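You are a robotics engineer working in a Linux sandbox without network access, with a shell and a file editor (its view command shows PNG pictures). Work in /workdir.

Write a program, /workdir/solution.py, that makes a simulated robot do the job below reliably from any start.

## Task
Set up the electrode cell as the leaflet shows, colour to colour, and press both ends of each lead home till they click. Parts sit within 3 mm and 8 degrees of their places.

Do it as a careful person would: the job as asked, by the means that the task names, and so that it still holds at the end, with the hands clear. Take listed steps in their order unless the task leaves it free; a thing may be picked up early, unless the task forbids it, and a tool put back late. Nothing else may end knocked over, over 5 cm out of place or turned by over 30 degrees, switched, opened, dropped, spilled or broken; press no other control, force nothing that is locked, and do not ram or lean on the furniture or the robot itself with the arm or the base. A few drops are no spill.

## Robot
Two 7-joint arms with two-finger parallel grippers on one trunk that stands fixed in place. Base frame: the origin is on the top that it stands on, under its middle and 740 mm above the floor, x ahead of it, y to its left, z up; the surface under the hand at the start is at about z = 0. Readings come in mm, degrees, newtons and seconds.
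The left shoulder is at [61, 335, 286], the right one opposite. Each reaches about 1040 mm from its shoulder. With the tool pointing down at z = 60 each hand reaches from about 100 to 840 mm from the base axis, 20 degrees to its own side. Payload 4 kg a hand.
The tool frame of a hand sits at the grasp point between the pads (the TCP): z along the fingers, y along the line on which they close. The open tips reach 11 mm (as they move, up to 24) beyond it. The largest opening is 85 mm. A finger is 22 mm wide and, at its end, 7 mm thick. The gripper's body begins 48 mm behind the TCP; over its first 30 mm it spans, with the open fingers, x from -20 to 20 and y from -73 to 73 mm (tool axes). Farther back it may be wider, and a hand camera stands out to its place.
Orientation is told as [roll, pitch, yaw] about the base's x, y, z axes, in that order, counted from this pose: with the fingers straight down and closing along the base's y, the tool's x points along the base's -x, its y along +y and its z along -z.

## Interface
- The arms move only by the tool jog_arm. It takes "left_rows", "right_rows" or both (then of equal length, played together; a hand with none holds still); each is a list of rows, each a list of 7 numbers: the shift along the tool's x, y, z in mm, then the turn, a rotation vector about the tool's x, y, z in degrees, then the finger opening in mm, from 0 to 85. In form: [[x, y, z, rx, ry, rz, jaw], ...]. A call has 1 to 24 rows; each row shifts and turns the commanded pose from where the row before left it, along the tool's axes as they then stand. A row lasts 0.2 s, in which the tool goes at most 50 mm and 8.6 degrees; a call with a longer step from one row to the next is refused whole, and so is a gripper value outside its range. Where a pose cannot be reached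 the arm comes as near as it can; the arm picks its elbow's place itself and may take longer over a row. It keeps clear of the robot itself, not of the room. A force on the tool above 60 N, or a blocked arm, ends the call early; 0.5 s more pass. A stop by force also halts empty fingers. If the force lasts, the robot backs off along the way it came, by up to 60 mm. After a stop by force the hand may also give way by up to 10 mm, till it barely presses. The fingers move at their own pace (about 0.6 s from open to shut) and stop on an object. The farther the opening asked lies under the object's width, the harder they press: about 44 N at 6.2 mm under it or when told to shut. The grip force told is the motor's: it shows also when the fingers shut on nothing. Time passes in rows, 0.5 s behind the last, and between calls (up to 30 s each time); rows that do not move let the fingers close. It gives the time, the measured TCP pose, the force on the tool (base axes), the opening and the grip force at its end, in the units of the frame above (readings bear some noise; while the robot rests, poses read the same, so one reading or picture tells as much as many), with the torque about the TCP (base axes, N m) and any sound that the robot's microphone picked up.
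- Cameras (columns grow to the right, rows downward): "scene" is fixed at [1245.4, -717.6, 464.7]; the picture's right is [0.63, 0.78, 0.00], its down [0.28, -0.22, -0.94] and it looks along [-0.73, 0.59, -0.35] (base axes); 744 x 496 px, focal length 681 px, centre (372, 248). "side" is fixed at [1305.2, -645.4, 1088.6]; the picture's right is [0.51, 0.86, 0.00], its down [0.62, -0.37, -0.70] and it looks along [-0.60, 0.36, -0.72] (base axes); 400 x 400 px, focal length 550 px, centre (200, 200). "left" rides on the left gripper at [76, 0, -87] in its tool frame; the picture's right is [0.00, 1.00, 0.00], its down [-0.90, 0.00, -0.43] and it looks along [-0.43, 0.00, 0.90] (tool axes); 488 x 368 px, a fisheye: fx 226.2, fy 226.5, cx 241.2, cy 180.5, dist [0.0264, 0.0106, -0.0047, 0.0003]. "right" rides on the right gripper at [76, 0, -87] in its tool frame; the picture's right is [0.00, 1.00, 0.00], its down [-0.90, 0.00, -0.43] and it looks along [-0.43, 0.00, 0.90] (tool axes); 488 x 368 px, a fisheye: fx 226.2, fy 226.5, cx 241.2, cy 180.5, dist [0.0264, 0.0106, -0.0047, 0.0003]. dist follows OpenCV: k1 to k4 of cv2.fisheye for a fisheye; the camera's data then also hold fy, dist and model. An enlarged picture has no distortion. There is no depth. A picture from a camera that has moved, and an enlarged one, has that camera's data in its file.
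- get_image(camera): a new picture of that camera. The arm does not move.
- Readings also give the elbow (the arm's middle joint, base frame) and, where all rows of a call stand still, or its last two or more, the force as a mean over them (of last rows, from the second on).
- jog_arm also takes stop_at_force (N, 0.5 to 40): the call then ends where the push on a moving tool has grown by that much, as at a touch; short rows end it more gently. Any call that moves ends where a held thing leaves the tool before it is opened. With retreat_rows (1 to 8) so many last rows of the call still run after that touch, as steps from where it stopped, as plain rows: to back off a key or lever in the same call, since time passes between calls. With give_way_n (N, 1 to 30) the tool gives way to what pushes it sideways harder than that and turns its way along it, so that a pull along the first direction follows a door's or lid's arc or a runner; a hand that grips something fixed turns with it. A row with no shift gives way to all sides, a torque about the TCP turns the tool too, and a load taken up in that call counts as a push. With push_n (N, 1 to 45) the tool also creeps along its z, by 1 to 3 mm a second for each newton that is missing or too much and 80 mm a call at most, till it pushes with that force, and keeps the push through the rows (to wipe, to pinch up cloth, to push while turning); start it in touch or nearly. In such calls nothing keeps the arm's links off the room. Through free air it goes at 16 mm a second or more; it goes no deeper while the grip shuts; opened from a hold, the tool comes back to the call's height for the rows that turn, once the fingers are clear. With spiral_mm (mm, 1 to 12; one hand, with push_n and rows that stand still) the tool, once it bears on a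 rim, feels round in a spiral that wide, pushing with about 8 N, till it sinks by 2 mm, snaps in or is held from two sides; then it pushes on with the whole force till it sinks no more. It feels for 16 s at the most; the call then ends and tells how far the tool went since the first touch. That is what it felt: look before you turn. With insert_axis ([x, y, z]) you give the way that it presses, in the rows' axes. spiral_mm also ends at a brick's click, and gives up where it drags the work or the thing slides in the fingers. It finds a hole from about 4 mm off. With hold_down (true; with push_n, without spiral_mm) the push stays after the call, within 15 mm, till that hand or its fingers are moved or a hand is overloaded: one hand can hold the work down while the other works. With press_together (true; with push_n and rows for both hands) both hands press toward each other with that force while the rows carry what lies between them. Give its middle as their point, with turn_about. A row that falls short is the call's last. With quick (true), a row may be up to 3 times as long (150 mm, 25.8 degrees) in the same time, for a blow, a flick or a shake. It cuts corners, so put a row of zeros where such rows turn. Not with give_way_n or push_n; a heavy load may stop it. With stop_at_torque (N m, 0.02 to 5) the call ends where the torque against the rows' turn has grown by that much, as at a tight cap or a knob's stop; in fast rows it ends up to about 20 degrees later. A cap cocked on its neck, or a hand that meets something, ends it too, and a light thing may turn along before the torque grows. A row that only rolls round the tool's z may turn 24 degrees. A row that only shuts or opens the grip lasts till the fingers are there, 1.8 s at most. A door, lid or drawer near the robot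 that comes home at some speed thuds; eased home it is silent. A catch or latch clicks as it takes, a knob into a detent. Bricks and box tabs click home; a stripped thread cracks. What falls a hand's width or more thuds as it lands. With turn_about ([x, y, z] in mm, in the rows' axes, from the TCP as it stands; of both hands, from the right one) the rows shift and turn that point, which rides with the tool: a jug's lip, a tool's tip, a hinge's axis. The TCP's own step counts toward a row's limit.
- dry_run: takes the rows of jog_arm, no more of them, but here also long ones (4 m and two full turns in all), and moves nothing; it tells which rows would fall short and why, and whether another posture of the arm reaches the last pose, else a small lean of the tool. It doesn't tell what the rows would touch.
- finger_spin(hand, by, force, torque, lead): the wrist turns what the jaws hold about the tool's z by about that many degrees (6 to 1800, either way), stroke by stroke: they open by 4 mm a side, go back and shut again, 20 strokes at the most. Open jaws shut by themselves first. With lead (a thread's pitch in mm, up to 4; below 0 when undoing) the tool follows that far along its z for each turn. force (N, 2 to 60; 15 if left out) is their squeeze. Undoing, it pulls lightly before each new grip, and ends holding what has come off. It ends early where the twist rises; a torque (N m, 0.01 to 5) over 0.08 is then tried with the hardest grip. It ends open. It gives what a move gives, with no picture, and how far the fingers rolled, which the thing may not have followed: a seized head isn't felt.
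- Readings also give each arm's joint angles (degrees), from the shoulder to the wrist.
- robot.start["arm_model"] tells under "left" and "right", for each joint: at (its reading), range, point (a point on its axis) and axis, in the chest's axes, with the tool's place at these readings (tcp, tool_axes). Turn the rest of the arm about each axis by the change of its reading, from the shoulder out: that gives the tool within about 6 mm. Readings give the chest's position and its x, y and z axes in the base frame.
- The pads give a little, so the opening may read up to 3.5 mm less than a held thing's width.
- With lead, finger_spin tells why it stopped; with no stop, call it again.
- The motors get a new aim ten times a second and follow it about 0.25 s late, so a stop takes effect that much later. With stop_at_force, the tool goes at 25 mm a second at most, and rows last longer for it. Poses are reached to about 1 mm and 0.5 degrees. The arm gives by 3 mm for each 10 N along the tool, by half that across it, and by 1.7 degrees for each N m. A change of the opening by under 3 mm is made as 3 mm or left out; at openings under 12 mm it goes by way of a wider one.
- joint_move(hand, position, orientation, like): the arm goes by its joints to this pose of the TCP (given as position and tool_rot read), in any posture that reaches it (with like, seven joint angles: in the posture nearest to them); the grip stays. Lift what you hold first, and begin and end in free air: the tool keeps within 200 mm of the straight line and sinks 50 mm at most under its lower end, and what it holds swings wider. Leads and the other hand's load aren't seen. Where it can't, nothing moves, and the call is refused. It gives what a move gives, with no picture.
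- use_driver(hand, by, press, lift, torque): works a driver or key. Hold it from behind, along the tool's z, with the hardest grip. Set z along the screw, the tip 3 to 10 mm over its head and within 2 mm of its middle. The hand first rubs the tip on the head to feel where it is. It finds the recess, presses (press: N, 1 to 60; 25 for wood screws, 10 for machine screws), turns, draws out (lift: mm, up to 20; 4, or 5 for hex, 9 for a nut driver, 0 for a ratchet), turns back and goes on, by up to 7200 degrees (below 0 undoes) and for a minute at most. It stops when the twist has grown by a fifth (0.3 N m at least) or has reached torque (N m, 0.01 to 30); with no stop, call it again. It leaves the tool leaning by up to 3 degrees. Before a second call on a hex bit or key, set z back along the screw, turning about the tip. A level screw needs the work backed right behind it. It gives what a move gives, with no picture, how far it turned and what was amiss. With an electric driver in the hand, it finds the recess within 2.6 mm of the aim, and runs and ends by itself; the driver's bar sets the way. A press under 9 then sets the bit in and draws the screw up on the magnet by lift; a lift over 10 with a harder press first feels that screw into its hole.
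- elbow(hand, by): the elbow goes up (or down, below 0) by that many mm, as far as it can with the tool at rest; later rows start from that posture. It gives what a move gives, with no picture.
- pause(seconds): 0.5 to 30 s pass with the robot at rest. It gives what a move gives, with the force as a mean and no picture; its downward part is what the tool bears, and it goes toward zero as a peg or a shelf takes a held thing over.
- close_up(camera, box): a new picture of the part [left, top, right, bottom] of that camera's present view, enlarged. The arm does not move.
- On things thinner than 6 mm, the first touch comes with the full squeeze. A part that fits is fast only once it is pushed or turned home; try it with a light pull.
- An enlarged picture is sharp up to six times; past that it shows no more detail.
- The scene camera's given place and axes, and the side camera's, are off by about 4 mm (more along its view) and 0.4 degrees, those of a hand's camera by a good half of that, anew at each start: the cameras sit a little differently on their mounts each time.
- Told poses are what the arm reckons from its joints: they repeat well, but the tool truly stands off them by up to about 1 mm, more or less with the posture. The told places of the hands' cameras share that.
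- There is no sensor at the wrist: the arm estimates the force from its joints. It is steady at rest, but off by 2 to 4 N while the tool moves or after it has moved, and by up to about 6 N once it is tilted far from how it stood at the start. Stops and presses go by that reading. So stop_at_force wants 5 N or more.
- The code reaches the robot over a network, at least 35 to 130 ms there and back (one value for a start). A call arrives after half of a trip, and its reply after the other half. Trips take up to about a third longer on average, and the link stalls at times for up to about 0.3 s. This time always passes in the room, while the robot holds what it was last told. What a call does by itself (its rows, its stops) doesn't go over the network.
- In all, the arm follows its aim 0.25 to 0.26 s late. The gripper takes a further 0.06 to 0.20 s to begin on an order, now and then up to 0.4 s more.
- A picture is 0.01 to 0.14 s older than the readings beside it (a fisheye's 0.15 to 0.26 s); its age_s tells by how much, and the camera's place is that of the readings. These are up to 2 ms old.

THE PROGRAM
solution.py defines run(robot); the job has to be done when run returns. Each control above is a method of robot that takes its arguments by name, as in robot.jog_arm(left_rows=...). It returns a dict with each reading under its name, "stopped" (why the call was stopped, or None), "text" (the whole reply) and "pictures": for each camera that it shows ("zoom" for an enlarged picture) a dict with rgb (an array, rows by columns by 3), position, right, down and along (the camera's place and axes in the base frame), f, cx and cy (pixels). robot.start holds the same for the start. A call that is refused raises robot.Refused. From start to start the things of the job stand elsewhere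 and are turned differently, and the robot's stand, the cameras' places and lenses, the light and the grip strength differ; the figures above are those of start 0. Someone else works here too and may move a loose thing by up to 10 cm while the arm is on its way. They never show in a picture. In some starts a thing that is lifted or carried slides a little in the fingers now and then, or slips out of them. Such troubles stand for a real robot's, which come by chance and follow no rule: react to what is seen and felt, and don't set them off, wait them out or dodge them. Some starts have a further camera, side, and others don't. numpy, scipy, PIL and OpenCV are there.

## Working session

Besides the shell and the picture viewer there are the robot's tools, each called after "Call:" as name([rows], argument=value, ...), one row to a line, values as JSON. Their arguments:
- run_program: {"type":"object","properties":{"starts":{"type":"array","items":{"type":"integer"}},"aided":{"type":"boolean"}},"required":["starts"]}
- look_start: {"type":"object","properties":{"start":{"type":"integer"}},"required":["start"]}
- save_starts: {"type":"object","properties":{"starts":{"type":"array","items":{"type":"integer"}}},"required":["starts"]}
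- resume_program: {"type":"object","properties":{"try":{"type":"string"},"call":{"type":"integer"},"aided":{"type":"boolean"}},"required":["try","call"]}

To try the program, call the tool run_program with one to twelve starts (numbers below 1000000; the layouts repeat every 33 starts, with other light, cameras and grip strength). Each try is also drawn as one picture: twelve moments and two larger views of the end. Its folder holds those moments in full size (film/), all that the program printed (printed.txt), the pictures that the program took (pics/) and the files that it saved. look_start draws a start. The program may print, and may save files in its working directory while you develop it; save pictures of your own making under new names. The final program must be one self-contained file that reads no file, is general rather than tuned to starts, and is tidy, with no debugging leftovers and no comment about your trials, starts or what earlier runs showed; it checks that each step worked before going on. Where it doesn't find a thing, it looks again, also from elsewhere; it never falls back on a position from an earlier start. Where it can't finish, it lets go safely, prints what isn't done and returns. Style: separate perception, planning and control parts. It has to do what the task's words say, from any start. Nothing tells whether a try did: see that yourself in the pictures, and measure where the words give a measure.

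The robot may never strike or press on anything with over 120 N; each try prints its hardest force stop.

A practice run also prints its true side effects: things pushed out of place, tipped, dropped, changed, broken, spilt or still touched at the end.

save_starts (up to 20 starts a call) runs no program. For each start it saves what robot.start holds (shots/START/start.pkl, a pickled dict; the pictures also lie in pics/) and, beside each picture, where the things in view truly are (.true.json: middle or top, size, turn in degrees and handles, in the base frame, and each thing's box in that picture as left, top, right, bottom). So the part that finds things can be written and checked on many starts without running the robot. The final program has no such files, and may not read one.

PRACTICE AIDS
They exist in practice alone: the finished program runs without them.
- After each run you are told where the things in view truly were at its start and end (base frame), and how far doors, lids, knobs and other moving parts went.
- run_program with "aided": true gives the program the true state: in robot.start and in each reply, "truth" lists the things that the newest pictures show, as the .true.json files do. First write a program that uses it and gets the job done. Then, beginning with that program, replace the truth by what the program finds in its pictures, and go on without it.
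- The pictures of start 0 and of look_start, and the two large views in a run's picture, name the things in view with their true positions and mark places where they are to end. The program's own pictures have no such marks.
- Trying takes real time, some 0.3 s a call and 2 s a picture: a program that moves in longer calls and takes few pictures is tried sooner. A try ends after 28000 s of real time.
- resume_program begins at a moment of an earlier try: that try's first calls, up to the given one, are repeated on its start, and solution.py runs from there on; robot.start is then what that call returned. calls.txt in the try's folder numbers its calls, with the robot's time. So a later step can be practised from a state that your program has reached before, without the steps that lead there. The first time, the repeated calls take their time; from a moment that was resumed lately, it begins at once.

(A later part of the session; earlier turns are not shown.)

View /tmp/v.png

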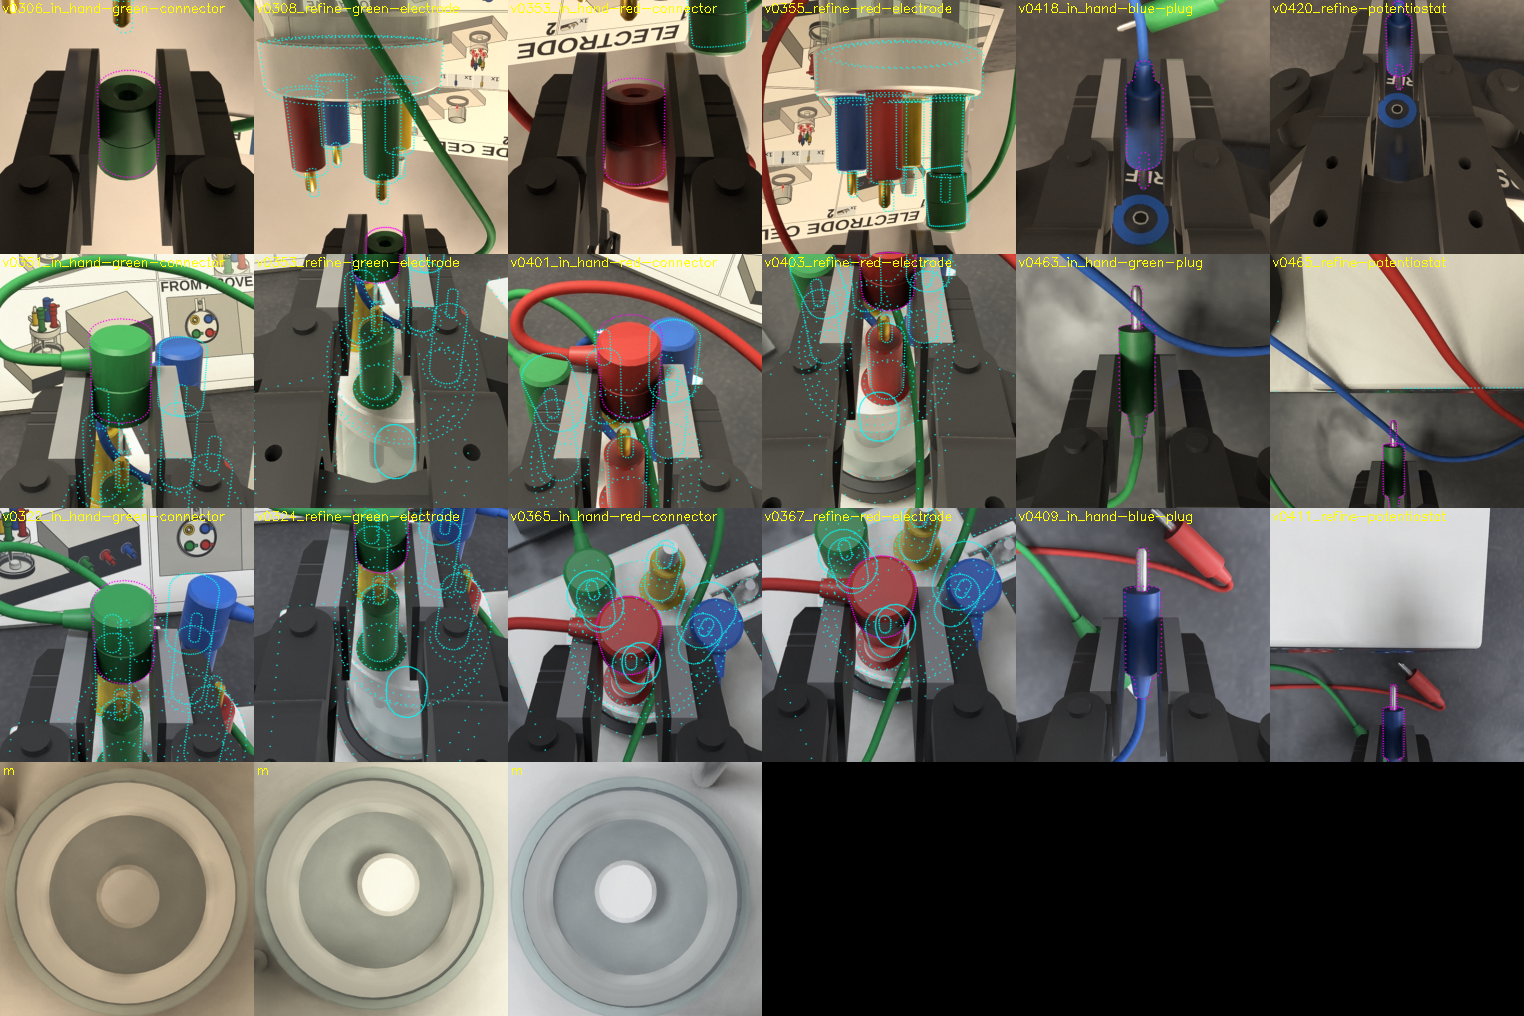

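```bash
cd /workdir; wc -l src/*.py dev/*; cat src/a_geometry.py src/b_view.py
```

```text
   183 src/a_geometry.py
   207 src/b_view.py
   208 src/c_things.py
   216 src/d_motion.py
   210 src/e_plan.py
   143 src/f_hand.py
   144 src/g_observer.py
    86 src/h_worker.py
    70 src/i_job.py
    69 dev/base.py
    95 dev/dbg.py
    21 dev/e1.py
    25 dev/e10.py
    24 dev/e2.py
    20 dev/e3.py
    30 dev/e4.py
    14 dev/e5.py
    35 dev/e6.py
    26 dev/e7.py
    26 dev/e8.py
    24 dev/e9.py
     4 dev/ed.py
    29 dev/grid.py
     3 dev/hi.sh
    32 dev/kin.py
     3 dev/l.py
    37 dev/lib.py
     3 dev/lo.sh
     2 dev/mk.sh
    16 dev/ov.py
    45 dev/s1.py
    14 dev/sheet.py
    15 dev/t1.py
    15 dev/t10.py
    57 dev/t2.py
    25 dev/t3.py
     8 dev/t4.py
    22 dev/t5.py
    10 dev/t6.py
    22 dev/t7.py
    39 dev/t8.py
    18 dev/t9.py
    12 dev/tab.py
  2307 total
"""Set up the electrode cell as its leaflet shows.

The glass goes into the ring, the magnet into the glass, the lid on top with its fork round the
rod, the gas tube and the electrodes into the holes of their colours, the connectors onto the
electrodes and the plugs into their sockets.

The file has five parts: geometry, perception, planning, control and the job itself.
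Lengths are in mm, angles in degrees (joint angles in radians), poses are 4 x 4 matrices.
"""
from typing import NamedTuple

import cv2
import numpy as np
from scipy import ndimage
from scipy.spatial.transform import Rotation

# ======================================================================================
# Geometry
# ======================================================================================

X, Y, Z = np.eye(3)
DOWN = np.diag([-1.0, 1.0, -1.0])       # the tool's axes at roll = pitch = yaw = 0


class Trouble(Exception):
    """A step didn't work out; it may be tried again."""


def norm(v):
    return np.linalg.norm(v, axis=-1)


def dot(a, b):
    return (a * b).sum(-1, keepdims=True)


def unit(v):
    v = np.asarray(v, float)
    return v / np.maximum(norm(v), 1e-9)[..., None]


def angle(a, b):
    return np.degrees(np.arccos(np.clip(dot(unit(a), unit(b))[..., 0], -1, 1)))


def heading(degrees, elevation=0.0):
    a, e = np.broadcast_arrays(np.radians(degrees), np.radians(elevation))
    return np.stack([np.cos(a) * np.cos(e), np.sin(a) * np.cos(e), np.sin(e)], -1)


def grid(*values):
    """All combinations of the values, as one flat array for each."""
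    return [g.ravel() for g in np.meshgrid(*[np.asarray(v, float) for v in values], indexing="ij")]


def turn(axis, degrees):
    """Rotation matrices about a unit axis."""
    k = np.cross(np.eye(3), np.asarray(axis, float)[..., None, :])
    a = np.radians(degrees)[..., None, None]
    return np.eye(3) + np.sin(a) * k + (1 - np.cos(a)) * (k @ k)


def rotvec(R):
    return Rotation.from_matrix(R.reshape(-1, 3, 3)).as_rotvec(degrees=True).reshape(R.shape[:-1])


def frame(z, x):
    """The rotation with this z axis and an x axis as near as can be to the given one."""
    z = unit(z)
    x = unit(x - z * dot(np.asarray(x, float), z))
    return np.stack(np.broadcast_arrays(x, np.cross(z, x), z), -1)


def pose(p=(0, 0, 0), R=np.eye(3)):
    p = np.asarray(p, float)
    T = np.zeros(np.broadcast_shapes(p.shape[:-1], R.shape[:-2]) + (4, 4))
    T[..., :3, :3], T[..., :3, 3], T[..., 3, 3] = R, p, 1
    return T


def spin(axis, degrees):
    return pose(R=turn(axis, degrees))


def origin(T):
    return T[..., :3, 3]


def axis(T, i):
    return T[..., :3, i]


def shifted(T, by):
    return pose(origin(T) + by, T[..., :3, :3])


def invert(T):
    R = T[..., :3, :3].swapaxes(-1, -2)
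    return pose(-(R @ T[..., :3, 3:])[..., 0], R)


def carry(T, points):
    """Points, given in the frames T, in the frame that T is given in."""
    points = np.asarray(points, float)
    if points.ndim == 1:
        return T[..., :3, :3] @ points + origin(T)
    return points @ T[..., :3, :3].swapaxes(-1, -2) + origin(T)[..., None, :]


def gap(A, B):
    """Distance and angle between two poses."""
    D = invert(A) @ B
    return norm(origin(D)), norm(rotvec(D[..., :3, :3]))


def straight(A, B, step=45.0, twist=7.5):
    """Poses on the straight way from A (left out) to B."""
    distance, degrees = gap(A, B)
    count = int(max(1, np.ceil(distance / step), np.ceil(degrees / twist)))
    s = np.arange(1, count + 1) / count
    v = rotvec(A[:3, :3].T @ B[:3, :3])
    return pose(origin(A) + s[:, None] * (origin(B) - origin(A)), A[:3, :3] @ turn(unit(v), s * degrees))


def box(xs, ys, zs):
    low, high = np.array([xs, ys, zs], float).T
    return pose((low + high) / 2), (high - low) / 2, False


def post(a, b, radius):
    a, b = np.array(a, float), np.array(b, float)
    return pose((a + b) / 2, frame(b - a, [0.3, 0.5, 0.1])), np.array([radius, radius, norm(b - a) / 2]), True


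def placed(T, solids):
    return [(T @ P, half, is_round) for P, half, is_round in solids]


class Obstacles:
    """The table top and a list of solids: (pose, half sizes, whether it is a cylinder about z)."""

    def __init__(self, solids, floor=0.0):
        self.solids, self.floor = solids, floor

    def distance(self, points, within=130.0):
        flat = points.reshape(-1, 3)
        distance = flat[:, 2] - self.floor
        x, y, z = np.ascontiguousarray(flat.T)
        for T, half, is_round in self.solids:
            (cx, cy, cz), (ex, ey, ez) = origin(T), abs(T[:3, :3]) @ half + within
            near = np.flatnonzero((abs(x - cx) < ex) & (abs(y - cy) < ey) & (abs(z - cz) < ez))
            local = abs((flat[near] - origin(T)) @ T[:3, :3])
            if is_round:
                a = b = np.hypot(local[:, 0], local[:, 1]) - half[0]
            else:
                a, b = local[:, 0] - half[0], local[:, 1] - half[1]
            c = local[:, 2] - half[2]
            outside = np.maximum(a, 0) ** 2 + np.maximum(c, 0) ** 2 + (0 if is_round else np.maximum(b, 0) ** 2)
            inside = np.minimum(np.maximum(np.maximum(a, b), c), 0)
            distance[near] = np.minimum(distance[near], np.sqrt(outside) + inside)
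        return distance.reshape(points.shape[:-1])

    def clearance(self, centres, radii):
        return (self.distance(centres, np.max(radii) + 40) - radii).min(-1)

    def room(self, tools, spheres):
        """How far the hand keeps from everything at these poses."""
        return self.clearance(carry(tools, spheres[0]), spheres[1])

    def in_sight(self, eyes, target, spare=18.0):
        """Whether nothing stands between the eyes and a target, its near surroundings aside."""
        reach = norm(eyes - target)[..., None, None]
        steps = spare + np.linspace(0, 1, 24)[:, None] ** 1.5 * (reach - spare)
        return self.clearance(target + unit(eyes - target)[..., None, :] * steps, 7.0) > 0


def tip_reach(opening):
    """How far the fingertips lie beyond the TCP: they swing on links as they close."""
    return np.sqrt(57.5 ** 2 - (opening / 2 - 5.7) ** 2) - 33.0


# The hand camera in the tool frame; its axes are the picture's right, its down and the view.
CAMERA = pose([76, 0, -87], frame([-0.431, 0, 0.902], Y))


# ======================================================================================
# Perception
# ======================================================================================

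HUES = {"red": 2, "green": 133, "blue": -139, "yellow": 50}
# What the inside of an outline is like against its outside: a view's layer, and a gain.
LOOKS = {"light": (0, 4.0), "dark": (0, -4.0), "pale": (0, 12.0), "dim": (0, -12.0),
         **{colour: (i + 1, 3.0) for i, colour in enumerate(HUES)}}


def project(v, focal, centre, dist):
    """Pixel places of points in a camera's frame."""
    if dist is None:
        return centre + focal * v[..., :2] / np.maximum(v[..., 2:], 1e-3)
    r = np.maximum(np.hypot(v[..., :1], v[..., 1:2]), 1e-9)
    t = np.arctan2(r, v[..., 2:])
    return centre + focal * v[..., :2] / r * t * np.polyval([*dist[::-1], 1], t * t)


def colour_cast(rgb):
    """The colour of grey, which most of the room is."""
    pixels = rgb[::3, ::3].reshape(-1, 3).astype(np.float32)
    pixels = pixels[(pixels.min(1) > 30) & (pixels.max(1) < 245)]
    return np.median(pixels / pixels.mean(1, keepdims=True), 0)


class View:
    """A picture with its camera, split into layers: brightness, and how much of each colour."""

    def __init__(self, picture, correction, cast):
        self.camera = correction @ pose(picture["position"], frame(picture["along"], picture["right"]))
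        self.eye = origin(self.camera)
        self.focal = np.array([picture["f"], picture.get("fy", picture["f"])])
        self.centre = np.array([picture["cx"], picture["cy"]])
        self.dist = picture.get("dist") if picture.get("model") == "fisheye" else None
        self.size = np.array(picture["rgb"].shape[1::-1])
        r, g, b = cv2.split(cv2.GaussianBlur(picture["rgb"].astype(np.float32) / np.float32(cast), (0, 0), 0.7))
        bright = np.maximum(np.maximum(r, g), b) + 10
        u, v = (r - (g + b) / 2) / bright, (g - b) * 0.866 / bright
        layers = [(r + g + b) / 3]
        for hue in HUES.values():
            c, s, _ = np.float32(heading(hue))
            layers.append(np.clip((u * c + v * s - 1.3 * abs(v * c - u * s) - 0.08) / 0.3, 0, 1))
        self.layers = np.array(layers)

    def project(self, points):
        return project((points - self.eye) @ self.camera[:3, :3], self.focal, self.centre, self.dist) - 0.5

    def shows(self, points, margin=2):
        pixels = self.project(points)
        return ((pixels > margin) & (pixels < self.size - 1 - margin)).all(-1)

    def sample(self, layer, points):
        pixels = self.project(points)
        places = np.broadcast_arrays(layer, pixels[..., 1], pixels[..., 0])
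        return ndimage.map_coordinates(self.layers, places, order=1, mode="nearest")


# ---- Models: lists of convex parts, each given by its corners and its looks ----

def disc(centre, radius, normal=Z):
    R = frame(normal, [0.3, 0.5, 0.1])
    return centre + radius * heading(np.arange(0, 360, 10 if radius > 10 else 20)) @ R.T


def rod(a, b, radius, end_radius=None):
    a, b = np.array(a, float), np.array(b, float)
    return np.r_[disc(a, radius, b - a), disc(b, end_radius or radius, b - a)]


def block(xs, ys, zs):
    return np.stack(grid(xs, ys, zs), -1)


def outline(model, eye, count):
    """About so many points on a model's outlines: places, outward directions and looks."""
    R = frame(model[0][0].mean(0) - eye, [0.3, 0.5, 0.1])
    loops = []
    for corners, _ in model:
        v = (corners - eye) @ R
        flat = v[:, :2] / v[:, 2:]
        order = cv2.convexHull(np.float32(flat * 1000), returnPoints=False).ravel()
        order = np.r_[order, order[0]]
        loops.append((corners[order], flat[order], np.r_[0, np.cumsum(norm(np.diff(flat[order], axis=0)))]))
    step = sum(length[-1] for _, _, length in loops) / count
    places, tangents, parts = [], [], []
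    for i, (corners, _, length) in enumerate(loops):
        s = np.arange(step / 2, length[-1], step)
        k = np.searchsorted(length, s) - 1
        side = corners[k + 1] - corners[k]
        places.append(corners[k] + side * ((s - length[k]) / (length[k + 1] - length[k]))[:, None])
        tangents.append(side)
        parts.append(np.full(len(s), i))
    places, tangents, parts = map(np.concatenate, (places, tangents, parts))
    looks = np.array([LOOKS[name] for _, name in model])[parts]
    v = (places - eye) @ R
    keep = np.ones(len(places), bool)
    for i, (_, flat, _) in enumerate(loops):              # parts that look alike merge
        alike = np.flatnonzero((looks == LOOKS[model[i][1]]).all(1) & (parts != i))
        side, off = unit(np.diff(flat, axis=0)), (v[alike, :2] / v[alike, 2:])[:, None] - flat[:-1]
        keep[alike] &= (side[:, 0] * off[..., 1] - side[:, 1] * off[..., 0] < -0.002).any(1)
    return places[keep], unit(np.cross(tangents, places - eye))[keep], looks[keep]


def find_edges(view, places, outward, looks, reach):
    """How far outward of each place its edge lies in the picture, and how clear it is (0 to 1)."""
    pixel = norm(places - view.eye) / view.focal[0]
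    step = np.maximum(reach / 6, 0.9 * pixel)
    s = np.arange(-8, 9) * step[:, None]
    values = view.sample(looks[:, :1], places[:, None] + s[..., None] * outward[:, None])
    inner, outer = values[:, :-2], values[:, 2:]
    drop = (inner - outer) * looks[:, 1:]
    contrast = np.tanh(drop / np.where(looks[:, :1] == 0, (inner + outer) / 2 + 15, 1))[:, 1:-1]
    before, at, after = drop[:, :-2], drop[:, 1:-1], drop[:, 2:]
    contrast = np.where((at >= before) & (at > after), np.maximum(contrast, 0), 0)
    best = (np.arange(len(places)), (contrast * np.exp(-(np.arange(-6, 7) / 6) ** 2)).argmax(1))
    fine = (after - before)[best] / np.maximum(2 * (2 * at - before - after)[best], 1e-6)
    return s[:, 2:-2][best] + np.clip(fine, -0.5, 0.5) * step, contrast[best], pixel


def fit(model, views, guess, spread, reaches, axes=np.eye(3), count=160):
    """Move a model from a guess onto its edges in the views. Gives the pose and the share of the
    outline that the views bear out.

    The spread tells how far off the guess may be, along and about the axes. The edges are sought
    within each of the reaches in turn.
    """
    spread = np.array(spread) * np.r_[1, 1, 1, np.radians([1, 1, 1])]
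    T, moved, share = guess, np.zeros(6), 0.0
    for reach in reaches:
        rows = []
        for view in views:
            places, outward, looks = outline(model, carry(invert(T), view.eye), count)
            places, outward = carry(T, places), outward @ T[:3, :3].T
            seen = view.shows(places)
            places, outward = places[seen], outward[seen]
            rows.append(np.column_stack([outward @ axes, np.cross(places - origin(T), outward) @ axes,
                                         *find_edges(view, places, outward, looks[seen], reach)]))
        rows = np.concatenate(rows)
        J, (off, clear, pixel) = rows[:, :6] * spread, rows[:, 6:].T
        width, change = np.maximum(reach / 3, pixel), np.zeros(6)
        for _ in range(4):
            weight = clear / (1 + ((off - J @ change) / width) ** 2) ** 2 / (3 * width) ** 2
            change = np.linalg.solve(J.T * weight @ J + np.eye(6), J.T * weight @ off - moved)
        moved += change
        shift, twist = (change * spread).reshape(2, 3) @ axes.T
        T = pose(origin(T) + shift, turn(unit(twist), np.degrees(norm(twist))) @ T[:3, :3])
        share = (clear * np.exp(-((off - J @ change) / (1.5 * width)) ** 2)).sum() / max(len(rows), 0.6 * count)
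    return T, share


def best_fit(model, views, guesses, spread, reach, axes=np.eye(3)):
    """The best fit from several guesses, whose outlines may be up to the reach off."""
    pixel = min(norm(origin(guesses[0]) - view.eye) / view.focal[0] for view in views)
    reaches = np.geomspace(reach, max(2 * pixel, 1.2), 8)
    if len(guesses) > 3:
        shares = [fit(model, views, T, spread, reaches[:3], axes, 80)[1] for T in guesses]
        guesses = [guesses[i] for i in np.argsort(shares)[::-1][:max(3, len(guesses) // 6)]]
    return max((fit(model, views, T, spread, reaches, axes) for T in guesses), key=lambda found: found[1])


def calibrate(series, height):
    """From where a hand's camera is told to be to where it is, in the tool frame.

    Each series holds tool poses that differ only in their roll, and where one mark of known height
    was seen from each. Through a camera that is put right, the mark stays in its place.
    """
    count = 6 + 3 * len(series)
    rows = [np.c_[np.diag([0.4] * 3 + [230.0] * 3), np.zeros((6, count - 5))]]
    for i, sightings in enumerate(series):
        mark = np.eye(count)[6 + 3 * i:9 + 3 * i]
        rows.append(1.4 * np.r_[mark[2], height])
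        for tool, seen in sightings:
            R, ray = tool[:3, :3], seen - origin(tool @ CAMERA)
            change = np.c_[R, np.cross(R.T, ray).T, np.zeros((3, count - 6))]
            rows.append((7 * np.eye(3) - 6 * np.outer(unit(ray), unit(ray))) @ np.c_[change - mark, -seen])
    rows = np.vstack(rows)
    shift, twist = np.linalg.lstsq(rows[:, :-1], rows[:, -1], rcond=None)[0][:6].reshape(2, 3)
    return pose(origin(CAMERA) + shift, turn(unit(twist), np.degrees(norm(twist)))) @ pose(-origin(CAMERA))


def spots(view, look, height, radius, inner, area):
    """Places at this height that look like a disc or a ring, as (strength, place)."""
    cell = max(1.5, (radius - inner) / 6)
    xs, ys = (np.arange(low, high, cell) for low, high in area)
    places = np.stack(np.broadcast_arrays(xs[:, None], ys, height), -1)
    layer, gain = LOOKS[look]
    x, y = np.moveaxis(np.float32(view.project(places)), -1, 0)
    values = cv2.remap(view.layers[layer], x, y, cv2.INTER_LINEAR, borderMode=cv2.BORDER_REPLICATE)
    count = int((1.4 * radius + 6) / cell)
    r = np.hypot(*np.ogrid[-count:count + 1, -count:count + 1]) * cell
    inside = (r < radius) & (r >= inner)
    if layer > 0:
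        kernel = np.exp(-(r / radius) ** 2)
        kernel /= kernel.sum()
    else:
        around = ~inside & (r < count * cell) & (r > inner / 1.4)
        kernel = inside / inside.sum() - around / around.sum()
        values = np.log(values + 15) * np.float32(np.sign(gain))
        if inner:
            values = np.tanh(abs(gain) * ndimage.white_tophat(values, int(2.5 * (radius - inner) / cell)))
    strength = cv2.filter2D(values, -1, np.float32(kernel))
    strength *= (x > 0) & (y > 0) & (x < view.size[0]) & (y < view.size[1])
    peaks = (strength == ndimage.maximum_filter(strength, 2 * int((radius + 8) / cell) + 1)) & (strength > 0.1)
    return list(zip(strength[peaks], places[peaks]))
```

```bash
cd /workdir; cat src/c_things.py src/d_motion.py
```

```text
# ---- The things of the job. Each has a frame whose z points up as it stands, or back as it goes in ----

LEADS = ("blue", "green", "red")
HOLES = {"yellow": (-13.4, 13.4), "blue": (13.4, 13.4), "red": (13.4, -13.4), "green": (-13.4, -13.4)}
SOCKETS = {"green": 28.0, "red": 70.0, "blue": 112.0}
RACK = {"red": -60.0, "yellow": -20.0, "green": 20.0, "blue": 60.0}
RING = np.array([-75.0, 0, 35])         # the middle of the ring's floor on the potentiostat
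TABLE = ((-60.0, 1100.0), (-420.0, 420.0))

# Where each part belongs, in the order of the leaflet: on which thing, and how in that thing's frame.
SEATS = {
    "glass": ("potentiostat", pose(RING)),
    "magnet": ("glass", pose([0, 0, 4])),
    "lid": ("potentiostat", pose(RING + 52 * Z)),
    **{f"{colour} electrode": ("lid", pose([x, y, 36])) for colour, (x, y) in HOLES.items()},
    **{f"{colour} connector": (f"{colour} electrode", pose([0, 0, 24.5])) for colour in LEADS},
    **{f"{colour} plug": ("potentiostat", pose([SOCKETS[colour], -74.3, 48], turn(X, 90))) for colour in LEADS},
}


class Rest(NamedTuple):
    """One way in which a thing may rest, and the round mark by which it is spotted then."""
    attitude: np.ndarray                # its pose, with the mark straight above the origin
    height: float                       # of the mark
    look: str
    radius: float
    inner: float = 0.0                  # of a mark that is a ring
    turns: int = 1                      # how many headings to try
    reach: float = 6.0
    spread: tuple = (4, 4, 1, 0.3, 0.3, 15)


class Kind(NamedTuple):
    model: list
    solids: list                        # its body first
    rests: list
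    size: float                         # radius of a ball that holds it
    enough: float = 0.42                # the share of its outline that shows it beyond doubt


def lying(colour, radius):
    return Rest(pose(radius * Z, turn(Y, 90)), radius, colour, 8, turns=8, spread=(5, 5, 2, 8, 8, 25))


def electrode(colour):
    radius, look, top = (2.6, "light", 26) if colour == "yellow" else (1.7, "yellow", 24)
    return Kind([(rod(-14 * Z, 14 * Z, 5.9), colour), (rod(14 * Z, top * Z, radius), look)],
                [post(-14 * Z, 14 * Z, 6), post(-58 * Z, -14 * Z, 3), post(14 * Z, top * Z, radius)],
                [Rest(pose(68 * Z), 72, colour, 7, spread=(4, 4, 1.5, 1, 1, 0.01)), lying(colour, 6)], 30)


def holder(colours):
    """The holder with these electrodes in it."""
    heads = [(rod([RACK[c], 0, 54], [RACK[c], 0, 82], 5.9), c) for c in colours]
    return Kind([(block([-82, 82], [-20.5, 20.5], [54]), "light"), *heads],
                [box([-83, 83], [-22, 22], [0, 55]), box([-89, 89], [-36, 36], [0, 10])],
                [Rest(pose(-RACK[c] * X), 72, c, 7, 0, 30, 10, (5, 5, 1, 0.1, 0.1, 8)) for c in colours[:2]], 100)


def connector(colour):
    return Kind([(rod(-10.5 * Z, 10.5 * Z, 7.5), colour)],
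                [post(-10.5 * Z, 10.5 * Z, 7.5), post([7, 0, 6], [17, 0, 6], 2.7)],
                [lying(colour, 7.5), Rest(pose(10.5 * Z), 12, colour, 8, spread=(4, 4, 2, 5, 5, 0.01))], 20)


def plug(colour):
    return Kind([(rod(-14 * Z, 14 * Z, 6), colour), (rod(14 * Z, 23 * Z, 3.6, 2.3), colour),
                 (rod(-27.5 * Z, -14 * Z, 1.7), "light")],
                [post(-14 * Z, 14 * Z, 6), post(-28 * Z, -14 * Z, 1.8), post(14 * Z, 24 * Z, 3)], [lying(colour, 6)], 30)


KINDS = {
    "potentiostat": Kind(
        [(rod(RING, RING + 11 * Z, 34.3), "dark"), (disc(RING + 11 * Z, 28.5), "pale"),
         (block([-139.4, 30], [-59.7, 59.7], [35]), "light"), (block([0, 139.4], [-59.7, 59.7], [83.5]), "light")],
        [box([-140, 140], [-60, 60], [0, 35]), box([0, 140], [-60.5, 60], [0, 84]), post(RING, RING + 11 * Z, 34.5),
         post([-75, 45, 35], [-75, 45, 111], 4)],
        [Rest(pose([75, 0, 0]), 46, "dark", 34.3, 28.5, 24, 20, (6, 6, 0.3, 0.05, 0.05, 10))], 160),
    "leaflet": Kind(
        [(np.array([[x, y, z] for x in (-210, 210) for y, z in ((-96, 2), (56, 263))], float), "light")],
        [(pose([0, -20, 132], turn(X, -30.2)), np.array([214, 8, 156]), False), box([-214, 214], [-50, 100], [0, 70]),
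         box([-214, 214], [10, 100], [0, 180])],
        [], 260),
    "holder": holder(list(HOLES)),
    "glass": Kind(
        [(disc(60 * Z, 28), "pale"), (disc(60 * Z, 25), "dim")], [post(0 * Z, 60 * Z, 28)],
        [Rest(pose(), 60, "pale", 28.3, 24.7, reach=4, spread=(4, 4, 1, 0.3, 0.3, 0.01))], 45),
    "magnet": Kind(
        [(rod(0 * Z, 11 * Z, 9.5), "light")], [post(0 * Z, 11 * Z, 9.5)],
        [Rest(pose(), 8, "light", 10, spread=(4, 4, 1, 0.3, 0.3, 0.01))], 15, 0.55),
    "lid": Kind(
        [(rod(8 * Z, 22 * Z, 30), "light"), *((block([4.7 * s, 9.4 * s], [28, 52.7], [14, 22]), "light") for s in (-1, 1)),
         *((disc([x, y, 22], 9), colour) for colour, (x, y) in HOLES.items())],
        [post(0 * Z, 22 * Z, 30), box([-10, 10], [25, 53], [13, 22])],
        [Rest(pose(), 20, "light", 30, turns=12, reach=8)], 55),
    **{f"{colour} electrode": electrode(colour) for colour in HOLES},
    **{f"{colour} connector": connector(colour) for colour in LEADS},
    **{f"{colour} plug": plug(colour) for colour in LEADS},
}
FRONT = [*((disc([x, -60.5, 48], 11.2, Y), colour) for colour, x in SOCKETS.items()), KINDS["potentiostat"].model[-1]]


def find_tail(body, colour, views):
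    """Turn a connector's body so that its tail is where the views show one. Also tells how much
    better that is than a tail at the other end."""
    flip, roll = grid([0, 180], np.arange(0, 360, 6))
    poses = body @ spin(X, flip) @ spin(Z, roll)
    along, around = grid(np.arange(8.0, 15), np.arange(0, 360, 45))
    tail = carry(poses, 6 * Z + along[:, None] * X + heading(around)[:, [2, 0, 1]] * (3.3 - along[:, None] / 10))
    score = 0
    for view in views:
        free = np.ones(view.size[::-1], np.uint8)
        cv2.fillConvexPoly(free, cv2.convexHull(np.int32(view.project(carry(body, rod(-11 * Z, 11 * Z, 8))))), 0)
        x, y = np.moveaxis(np.clip(view.project(tail), 0, view.size - 1).astype(int), -1, 0)
        score = score + (free[y, x] * (2 * view.sample(LOOKS[colour][0], tail) - 1)).mean(1) / len(views)
    best = score.argmax()
    return poses[best], score[best] - max(score[flip != flip[best]].max(), 0)


def find_leaflet(views, open_side):
    """The leaflet is too large for one view: try it everywhere along the wall, against all of them."""
    x, y, yaw = grid(np.arange(150, 960, 24), np.arange(60, 380, 20), np.arange(-42, 43, 7))
    guesses = pose(np.c_[x, -open_side * y, 0 * x], turn(Z, yaw + 90 + 90 * open_side))
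    model = KINDS["leaflet"].model
    places, outward, _ = outline(model, np.array([0, -500, 420]), 32)
    score = 0
    for view in views:
        inside, outside = (carry(guesses, places + side * outward) for side in (-18, 18))
        step = np.log((view.sample(0, inside) + 15) / (view.sample(0, outside) + 15))
        score = score + (np.tanh(2 * step) * view.shows(inside) * view.shows(outside)).sum(1)
    return best_fit(model, views, guesses[np.argsort(score)[-3:]], (15, 15, 1, 0.1, 0.1, 5), 25)


def sort_of(name):
    return name.split()[-1]


def middle(name, T):
    return carry(T, KINDS[name].model[0][0].mean(0))


def around(place, reach):
    return [(place[i] - reach, place[i] + reach) for i in (0, 1)]


class Scene:
    """Where the things are believed to be."""

    def __init__(self, open_side):
        self.open_side, self.kinds, self.poses, self.seated, self.racked = open_side, dict(KINDS), {}, set(), list(HOLES)
        self.fixed = [post([60, y, 0], [60, y, 335], 52) for y in (-330, 330)]          # the robot's own columns
        self.fixed += [post(0 * Z, 150 * Z, 75), post(0 * Z, 1000 * Z, 30), box([-430, -230], [-999, 999], [0, 1500]),
                       box([-999, 2000], sorted([-420 * open_side, -620 * open_side]), [0, 1500])]      # and the walls

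    def solids(self, names):
        return [solid for name in names if name in self.poses for solid in placed(self.poses[name], KINDS[name].solids)]

    def obstacles(self, without=(), floor=0.0):
        unknown = [] if "leaflet" in self.poses else [box([150, 1150], [-600, 600], [0, 270])]
        return Obstacles(self.fixed + unknown + self.solids(name for name in self.poses if name not in without), floor)

    def cruise(self):
        """The height above which no cable hangs."""
        return 175.0 if any(sort_of(name) == "connector" for name in self.seated) else 0.0

    def ground(self, name):
        """The height of what a thing stands on."""
        line = self.poses[name][:3, 3] * [1, 1, 0] + np.arange(0.5, self.poses[name][2, 3] + 2)[:, None] * Z
        return float((Obstacles(self.solids(["potentiostat", "holder"])).distance(line) < 0).sum())

    def note(self, name, T):
        self.poses[name] = T
        if name == "holder":
            self.poses.update({f"{colour} electrode": T @ pose([RACK[colour], 0, 68]) for colour in self.racked})

    def unrack(self, name):
        self.racked = [colour for colour in self.racked if f"{colour} electrode" != name]
        self.kinds["holder"] = holder(self.racked)

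    def seat(self, name):
        host, seat = SEATS[name]
        return self.poses[host] @ seat

    def search(self, name, views, area=TABLE, most=4):
        """Where in the views a thing may be, as (pose, share of its outline seen), best first."""
        kind, found = self.kinds[name], []
        others = [other for other in self.poses if other != name]
        screens = Obstacles(self.fixed + self.solids(other for other in others if other in self.seated
                                                     or other == "leaflet" or "electrode" in other and name != "holder"))
        supports = Obstacles(self.solids(other for other in others if other in ("potentiostat", "holder")))
        for rest in kind.rests:
            marks = [(*spot, view) for view in views for spot in spots(view, rest.look, rest.height, rest.radius, rest.inner, area)]
            tried = 0
            for _, place, view in sorted(marks, key=lambda mark: -mark[0]):
                ray = np.linspace(place, view.eye, 200)
                if tried == most or screens.distance(ray[6:], 5).min() < 2:
                    continue
                inside = np.flatnonzero(supports.distance(ray - rest.height * Z + Z, 5) < 0) if rest.height < 30 else []
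                if len(inside) and supports.distance(ray, 5).min() < 0:         # it lies on top of something
                    place = ray[inside[-1]]
                guesses = pose(place - rest.height * Z, turn(Z, np.arange(rest.turns) * 360 / rest.turns)) @ rest.attitude
                found.append(best_fit(kind.model, [view], guesses, rest.spread, rest.reach))
                tried += 1
        found.sort(key=lambda one: -one[1])
        return [(T, share) for i, (T, share) in enumerate(found)
                if all(norm(origin(T) - origin(better)) > 12 for better, _ in found[:i])]


# ======================================================================================
# Planning
# ======================================================================================

class Arm:
    """Kinematics of one arm."""

    UPPER, FORE, WRIST = 421.0, 314.0, 310.0
    SWIVELS = np.array([0.0, -22, 22, -45, 45, -70, 70])

    def __init__(self, model, chest):
        self.limits = np.radians(model["range"])
        self.limits[3, 0] = np.radians(12)                # never quite stretched
        self.axes = unit(model["axis"]) @ chest[:3, :3].T
        self.points = carry(chest, model["point"])
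        self.tool = chest @ pose(model["tcp"], np.array(model["tool_axes"]).T)
        self.tool, self.points, self.axes = self.forward(-np.radians(model["at"]))
        self.shoulder = np.r_[self.points[0, :2], self.points[1, 2]]
        self.base = frame(Z, np.cross(self.axes[1], Z))
        self.signs = np.sign([a @ self.base[:, 2 - i % 2] for i, a in enumerate(self.axes)])

    def forward(self, q):
        """Tool pose, and a point and the direction of each joint's axis."""
        turns = turn(self.axes, np.degrees(q))
        joints = pose(self.points - (turns @ self.points[..., None])[..., 0], turns)
        T, points, axes = np.eye(4), [], []
        for i in range(7):
            T = T @ joints[..., i, :, :]
            points.append(carry(T, self.points[i]))
            axes.append(T[..., :3, :3] @ self.axes[i])
        return T @ self.tool, np.stack(points, -2), np.stack(axes, -2)

    def solve(self, T, q, rounds=4):
        """The joint angles nearest to q that reach T, and by how much they miss it."""
        for _ in range(rounds):
            now, points, axes = self.forward(q)
            error = np.r_[(origin(T) - origin(now)) / 300, np.radians(rotvec(T[:3, :3] @ now[:3, :3].T))]
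            J = np.c_[np.cross(axes, origin(now) - points) / 300, axes].T
            step = J.T @ np.linalg.solve(J @ J.T + 3e-4 * np.eye(6), error)
            q = q + step * min(1.0, 0.3 / max(abs(step).max(), 1e-9))
        return q, 300 * norm(error)

    def slack(self, q):
        """Degrees from each joint to its nearer end."""
        return np.degrees(np.minimum(q - self.limits[:, 0], self.limits[:, 1] - q))

    def follow(self, q, path, slack=3.0):
        """The joint angles along a path of poses, or None if the arm can't follow it."""
        slack = np.minimum(slack, self.slack(q) - 0.5)
        track = []
        for T in path:
            q, miss = self.solve(T, q, 3)
            if miss > 3 or (self.slack(q) < slack).any():
                return None
            track.append(q)
        return np.array(track)

    def postures(self, T):
        """Joint angles for each swivel of the elbow and either bend of the wrist; the elbows."""
        reach = (origin(T) - self.WRIST * axis(T, 2) - self.shoulder)[..., None, :] @ self.base
        length = norm(reach)[..., None]
        u = reach / length
        along = np.minimum((length ** 2 + self.UPPER ** 2 - self.FORE ** 2) / (2 * length), self.UPPER - 1e-3)
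        up = unit(Z - u * u[..., 2:])
        swivel = np.radians(self.SWIVELS)[:, None]
        out = up * np.cos(swivel) + np.cross(u, up) * np.sin(swivel)
        elbow = u * along + out * np.sqrt(self.UPPER ** 2 - along ** 2)
        upper, fore = unit(elbow), unit(reach - elbow)
        hinge = unit(np.cross(out, u)) * self.signs[3]
        a1 = np.degrees(np.arctan2(upper[..., 1], upper[..., 0]))
        a2, a4 = angle(upper, Z), angle(upper, fore) * self.signs[3]
        R = turn(Z, a1) @ turn(Y, a2)
        hinge = (hinge[..., None, :] @ R)[..., 0, :]
        a3 = np.degrees(np.arctan2(-hinge[..., 0], hinge[..., 1]))
        R = R @ turn(Z, a3) @ turn(Y, a4)
        back = abs(a3) > 110                              # the same place with the shoulder leaning back
        a1, a2, a3 = a1 + 180 * back, np.where(back, -a2, a2), a3 + 180 * back
        W = R.swapaxes(-1, -2) @ self.base.T @ T[..., None, :3, :3] @ self.tool[:3, :3].T @ self.base
        a5 = np.degrees(np.arctan2(W[..., 1, 2], W[..., 0, 2]))
        a6 = np.degrees(np.arccos(np.clip(W[..., 2, 2], -1, 1)))
        a7 = np.degrees(np.arctan2(W[..., 2, 1], -W[..., 2, 0]))
        q = np.concatenate([np.stack([a1, a2, a3, a4, a5, a6, a7], -1),
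                            np.stack([a1, a2, a3, a4, a5 + 180, -a6, a7 + 180], -1)], -2)
        return np.radians((q * self.signs + 180) % 360 - 180), elbow @ self.base.T + self.shoulder

    def links(self, elbow, wrist):
        """Spheres round the upper arm and the forearm."""
        s = np.linspace(0, 1, 6)[:-1, None]
        elbow, wrist = elbow[..., None, :], wrist[..., None, :]
        parts = np.broadcast_arrays(elbow + 0.7 * s * (self.shoulder - elbow), elbow + (s + 0.1) * (wrist - elbow))
        return np.concatenate(parts, -2), 65.0

    def spheres(self, q):
        T, points, _ = self.forward(q)
        return self.links(points[..., 3, :], origin(T) - self.WRIST * axis(T, 2))

    def best_postures(self, stations, world):
        """For rows of poses, each to be passed in one posture: its joint angles and its cost."""
        q, elbow = self.postures(stations)
        slack = self.slack(q).min(1)
        wrist = origin(stations) - self.WRIST * axis(stations, 2)
        room = np.tile(world.clearance(*self.links(elbow, wrist[..., None, :])).min(1), 2)
        cost = (np.exp(-np.maximum(slack, 0) / 12).sum(-1) * 3 + np.tile(abs(self.SWIVELS), 2) / 45
                + (abs(q[:, 0, :, 4]) / 2.5) ** 4 + np.exp(-np.maximum(room, 0) / 25))
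        cost[(slack.min(-1) < 6) | (room < 0) | (np.ptp(q, axis=1).max(-1) > 1.2)] = np.inf
        best, rows = cost.argmin(1), np.arange(len(q))
        return q[rows, 0, best], cost[rows, best]


def hand_spheres(opening, load=None):
    """Spheres that cover gripper, camera, wrist and what is held: centres (tool frame), radii."""
    face, tip = opening / 2, tip_reach(opening)
    knuckle, corner = (face + 7.5, tip - 44.5), (face + 25.5, tip - 51)
    crank = np.array([55.2, -63.5]) + opening / 85 * np.array([6.9, -23.8])
    rows = []
    for start, end, count, xs, radius in [
            ((face + 3.5, tip - 3.5), (face + 3.5, tip - 34), 6, (-7.5, 0, 7.5), 3.5),
            ((face + 9.5, tip - 10.5), (face + 9.5, tip - 38), 5, (-3, 3), 4.2),
            (knuckle, corner, 3, (-7, 7), 9), (corner, crank, 4, (-6, 6), 11),
            (crank, (30.6, -83.5), 2, (0,), 17), (knuckle, (13.2, -77.5), 3, (-12, 12), 10)]:
        for y, z in np.linspace(start, end, count):
            rows += [(x, side * y, z, radius) for x in xs for side in (-1, 1)]
    rows += [(0, y, -82, 25) for y in (-20, 20)] + [(0, 0, z, 49) for z in (-122, -150)]
    rows += [(0, 0, z, 58) for z in (-190, -230, -270, -310)]
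    rows += [(-41, y, z, 20) for y in (-7, 7) for z in (-99, -113)] + [(79, 0, -102, 27), (52, 0, -115, 22)]
    rows = np.array(rows) if load is None else np.r_[rows, load]
    return rows[:, :3], rows[:, 3]


def swing(A, B, s, long_way):
    """Rotations between those of two poses: the tool's z swings over while it rolls evenly."""
    hinge, degrees = unit(np.cross(axis(A, 2), axis(B, 2))), angle(axis(A, 2), axis(B, 2))
    rest = (turn(hinge, degrees) @ A[:3, :3]).T @ B[:3, :3]
    roll = np.degrees(np.arctan2(rest[1, 0], rest[0, 0]))
    roll -= 360 * np.sign(roll) * long_way
    return turn(hinge, s * degrees) @ A[:3, :3] @ turn(Z, s * roll), degrees + abs(roll)


def raised(T, height):
    return shifted(T, Z * max(0.0, height - T[2, 3]))


def plan_route(arm, world, spheres, start, q, stations, posture, cruise):
    """Ways to the first of the stations, from where the arm can go on through the others.

    Each way is a list of legs: (poses, None) for rows, (pose, joint angles) for a joint move.
    """
    goal = stations[0]
    onward = np.concatenate([[goal]] + [straight(a, b) for a, b in zip(stations, stations[1:])])
    need = np.minimum(12.0, world.room(np.array([start, goal]), spheres) - 1)
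    below = max((spheres[1] - spheres[0] @ T[2, :3]).max() for T in (start, goal))
    lowest = max(min(start[2, 3], goal[2, 3]), cruise + below)
    heights = [lowest] + [h for h in (110, 160, 200, 240, 290, 350, 420, 480) if h > lowest + 15]

    def clear(tools, track=None):
        from_ends = norm(origin(tools)[:, None] - origin(np.array([start, goal])))
        wanted = np.minimum(12.0, (need + 0.15 * from_ends).min(1))
        return ((world.room(tools, spheres) >= wanted).all()
                and (track is None or world.clearance(*arm.spheres(track)).min() > -8))

    def vertical(A, B):
        return straight(A, B, 20) if gap(A, B)[0] > 1e-6 else np.zeros((0, 4, 4))

    for long_way in (False, True):
        tries = 0
        for height in heights:
            A, B = raised(start, height), raised(goal, height)
            count = int(np.ceil(max(1, gap(A, B)[0] / 21, swing(A, B, 1.0, long_way)[1] / 4)))
            s = np.arange(1, count + 1) / count
            across = pose(origin(A) + s[:, None] * (origin(B) - origin(A)), swing(A, B, s, long_way)[0])
            legs = [vertical(start, A), across, vertical(B, goal)]
            if tries < 2 and clear(np.concatenate(legs)):
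                tries += 1
                rows = np.concatenate([leg[::-2][::-1] for leg in legs])
                track = arm.follow(q, np.concatenate([rows, onward]))
                if track is not None and world.clearance(*arm.spheres(track)).min() > -8:
                    yield [(rows, None)]
                    break
    for height in heights:
        A, B = raised(start, height), raised(goal, height)
        up, down = vertical(start, A), vertical(B, goal)
        rise, sink = arm.follow(q, [start, *up]), arm.follow(arm.solve(goal, posture)[0], [goal, *vertical(goal, B)])
        if rise is None or sink is None:
            continue
        track = np.linspace(rise[-1], sink[-1], 49)
        tools = arm.forward(track)[0]
        if clear(np.concatenate([up, tools[1:-1], down]), track):
            chord = np.linspace(origin(A), origin(B), 49)
            wide = norm(origin(tools) - chord).max() > 140 or tools[:, 2, 3].min() < min(A[2, 3], B[2, 3]) - 35
            hops = [(tools[i], track[i]) for i in (16, 32) if wide] + [(B, sink[-1])]
            yield [(up, None), *hops, (down, None)]


def plan_view(arm, world, q, target, distance, steepness=(90, 75, 60), avoid=(), toward=None, spare=18.0):
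    """Hand poses and postures to see a target from, best first, and not along the ways to avoid."""
    bearing, elevation, roll = grid(np.arange(0, 360, 30), steepness, np.arange(0, 360, 30))
    way = heading(bearing, elevation)
    cost = abs(elevation - steepness[0]) / 25
    keep = world.in_sight(target + way * distance, target, spare) & ((elevation < 90) | (bearing == 0))
    for other in avoid:
        keep &= angle(way, other) > 28
    if toward is not None:
        keep &= angle(way, toward) < 65
        cost += angle(way, toward) / 20
    way, roll, cost = way[keep], roll[keep], cost[keep]
    R = frame(-way, X) @ turn(Z, roll) @ turn(Y, 17.0 if distance < 300 else 3.0)
    tools = pose(target + way * distance - R @ origin(CAMERA), R)
    room = world.room(tools, hand_spheres(85))
    tools, cost = tools[room > 14], cost[room > 14]
    if not len(tools):
        return []
    postures, strain = arm.best_postures(tools[:, None], world)
    cost += strain + abs(postures - q).max(-1) * 1.2
    return [(tools[i], postures[i]) for i in np.argsort(cost)[:4] if np.isfinite(cost[i])]
```

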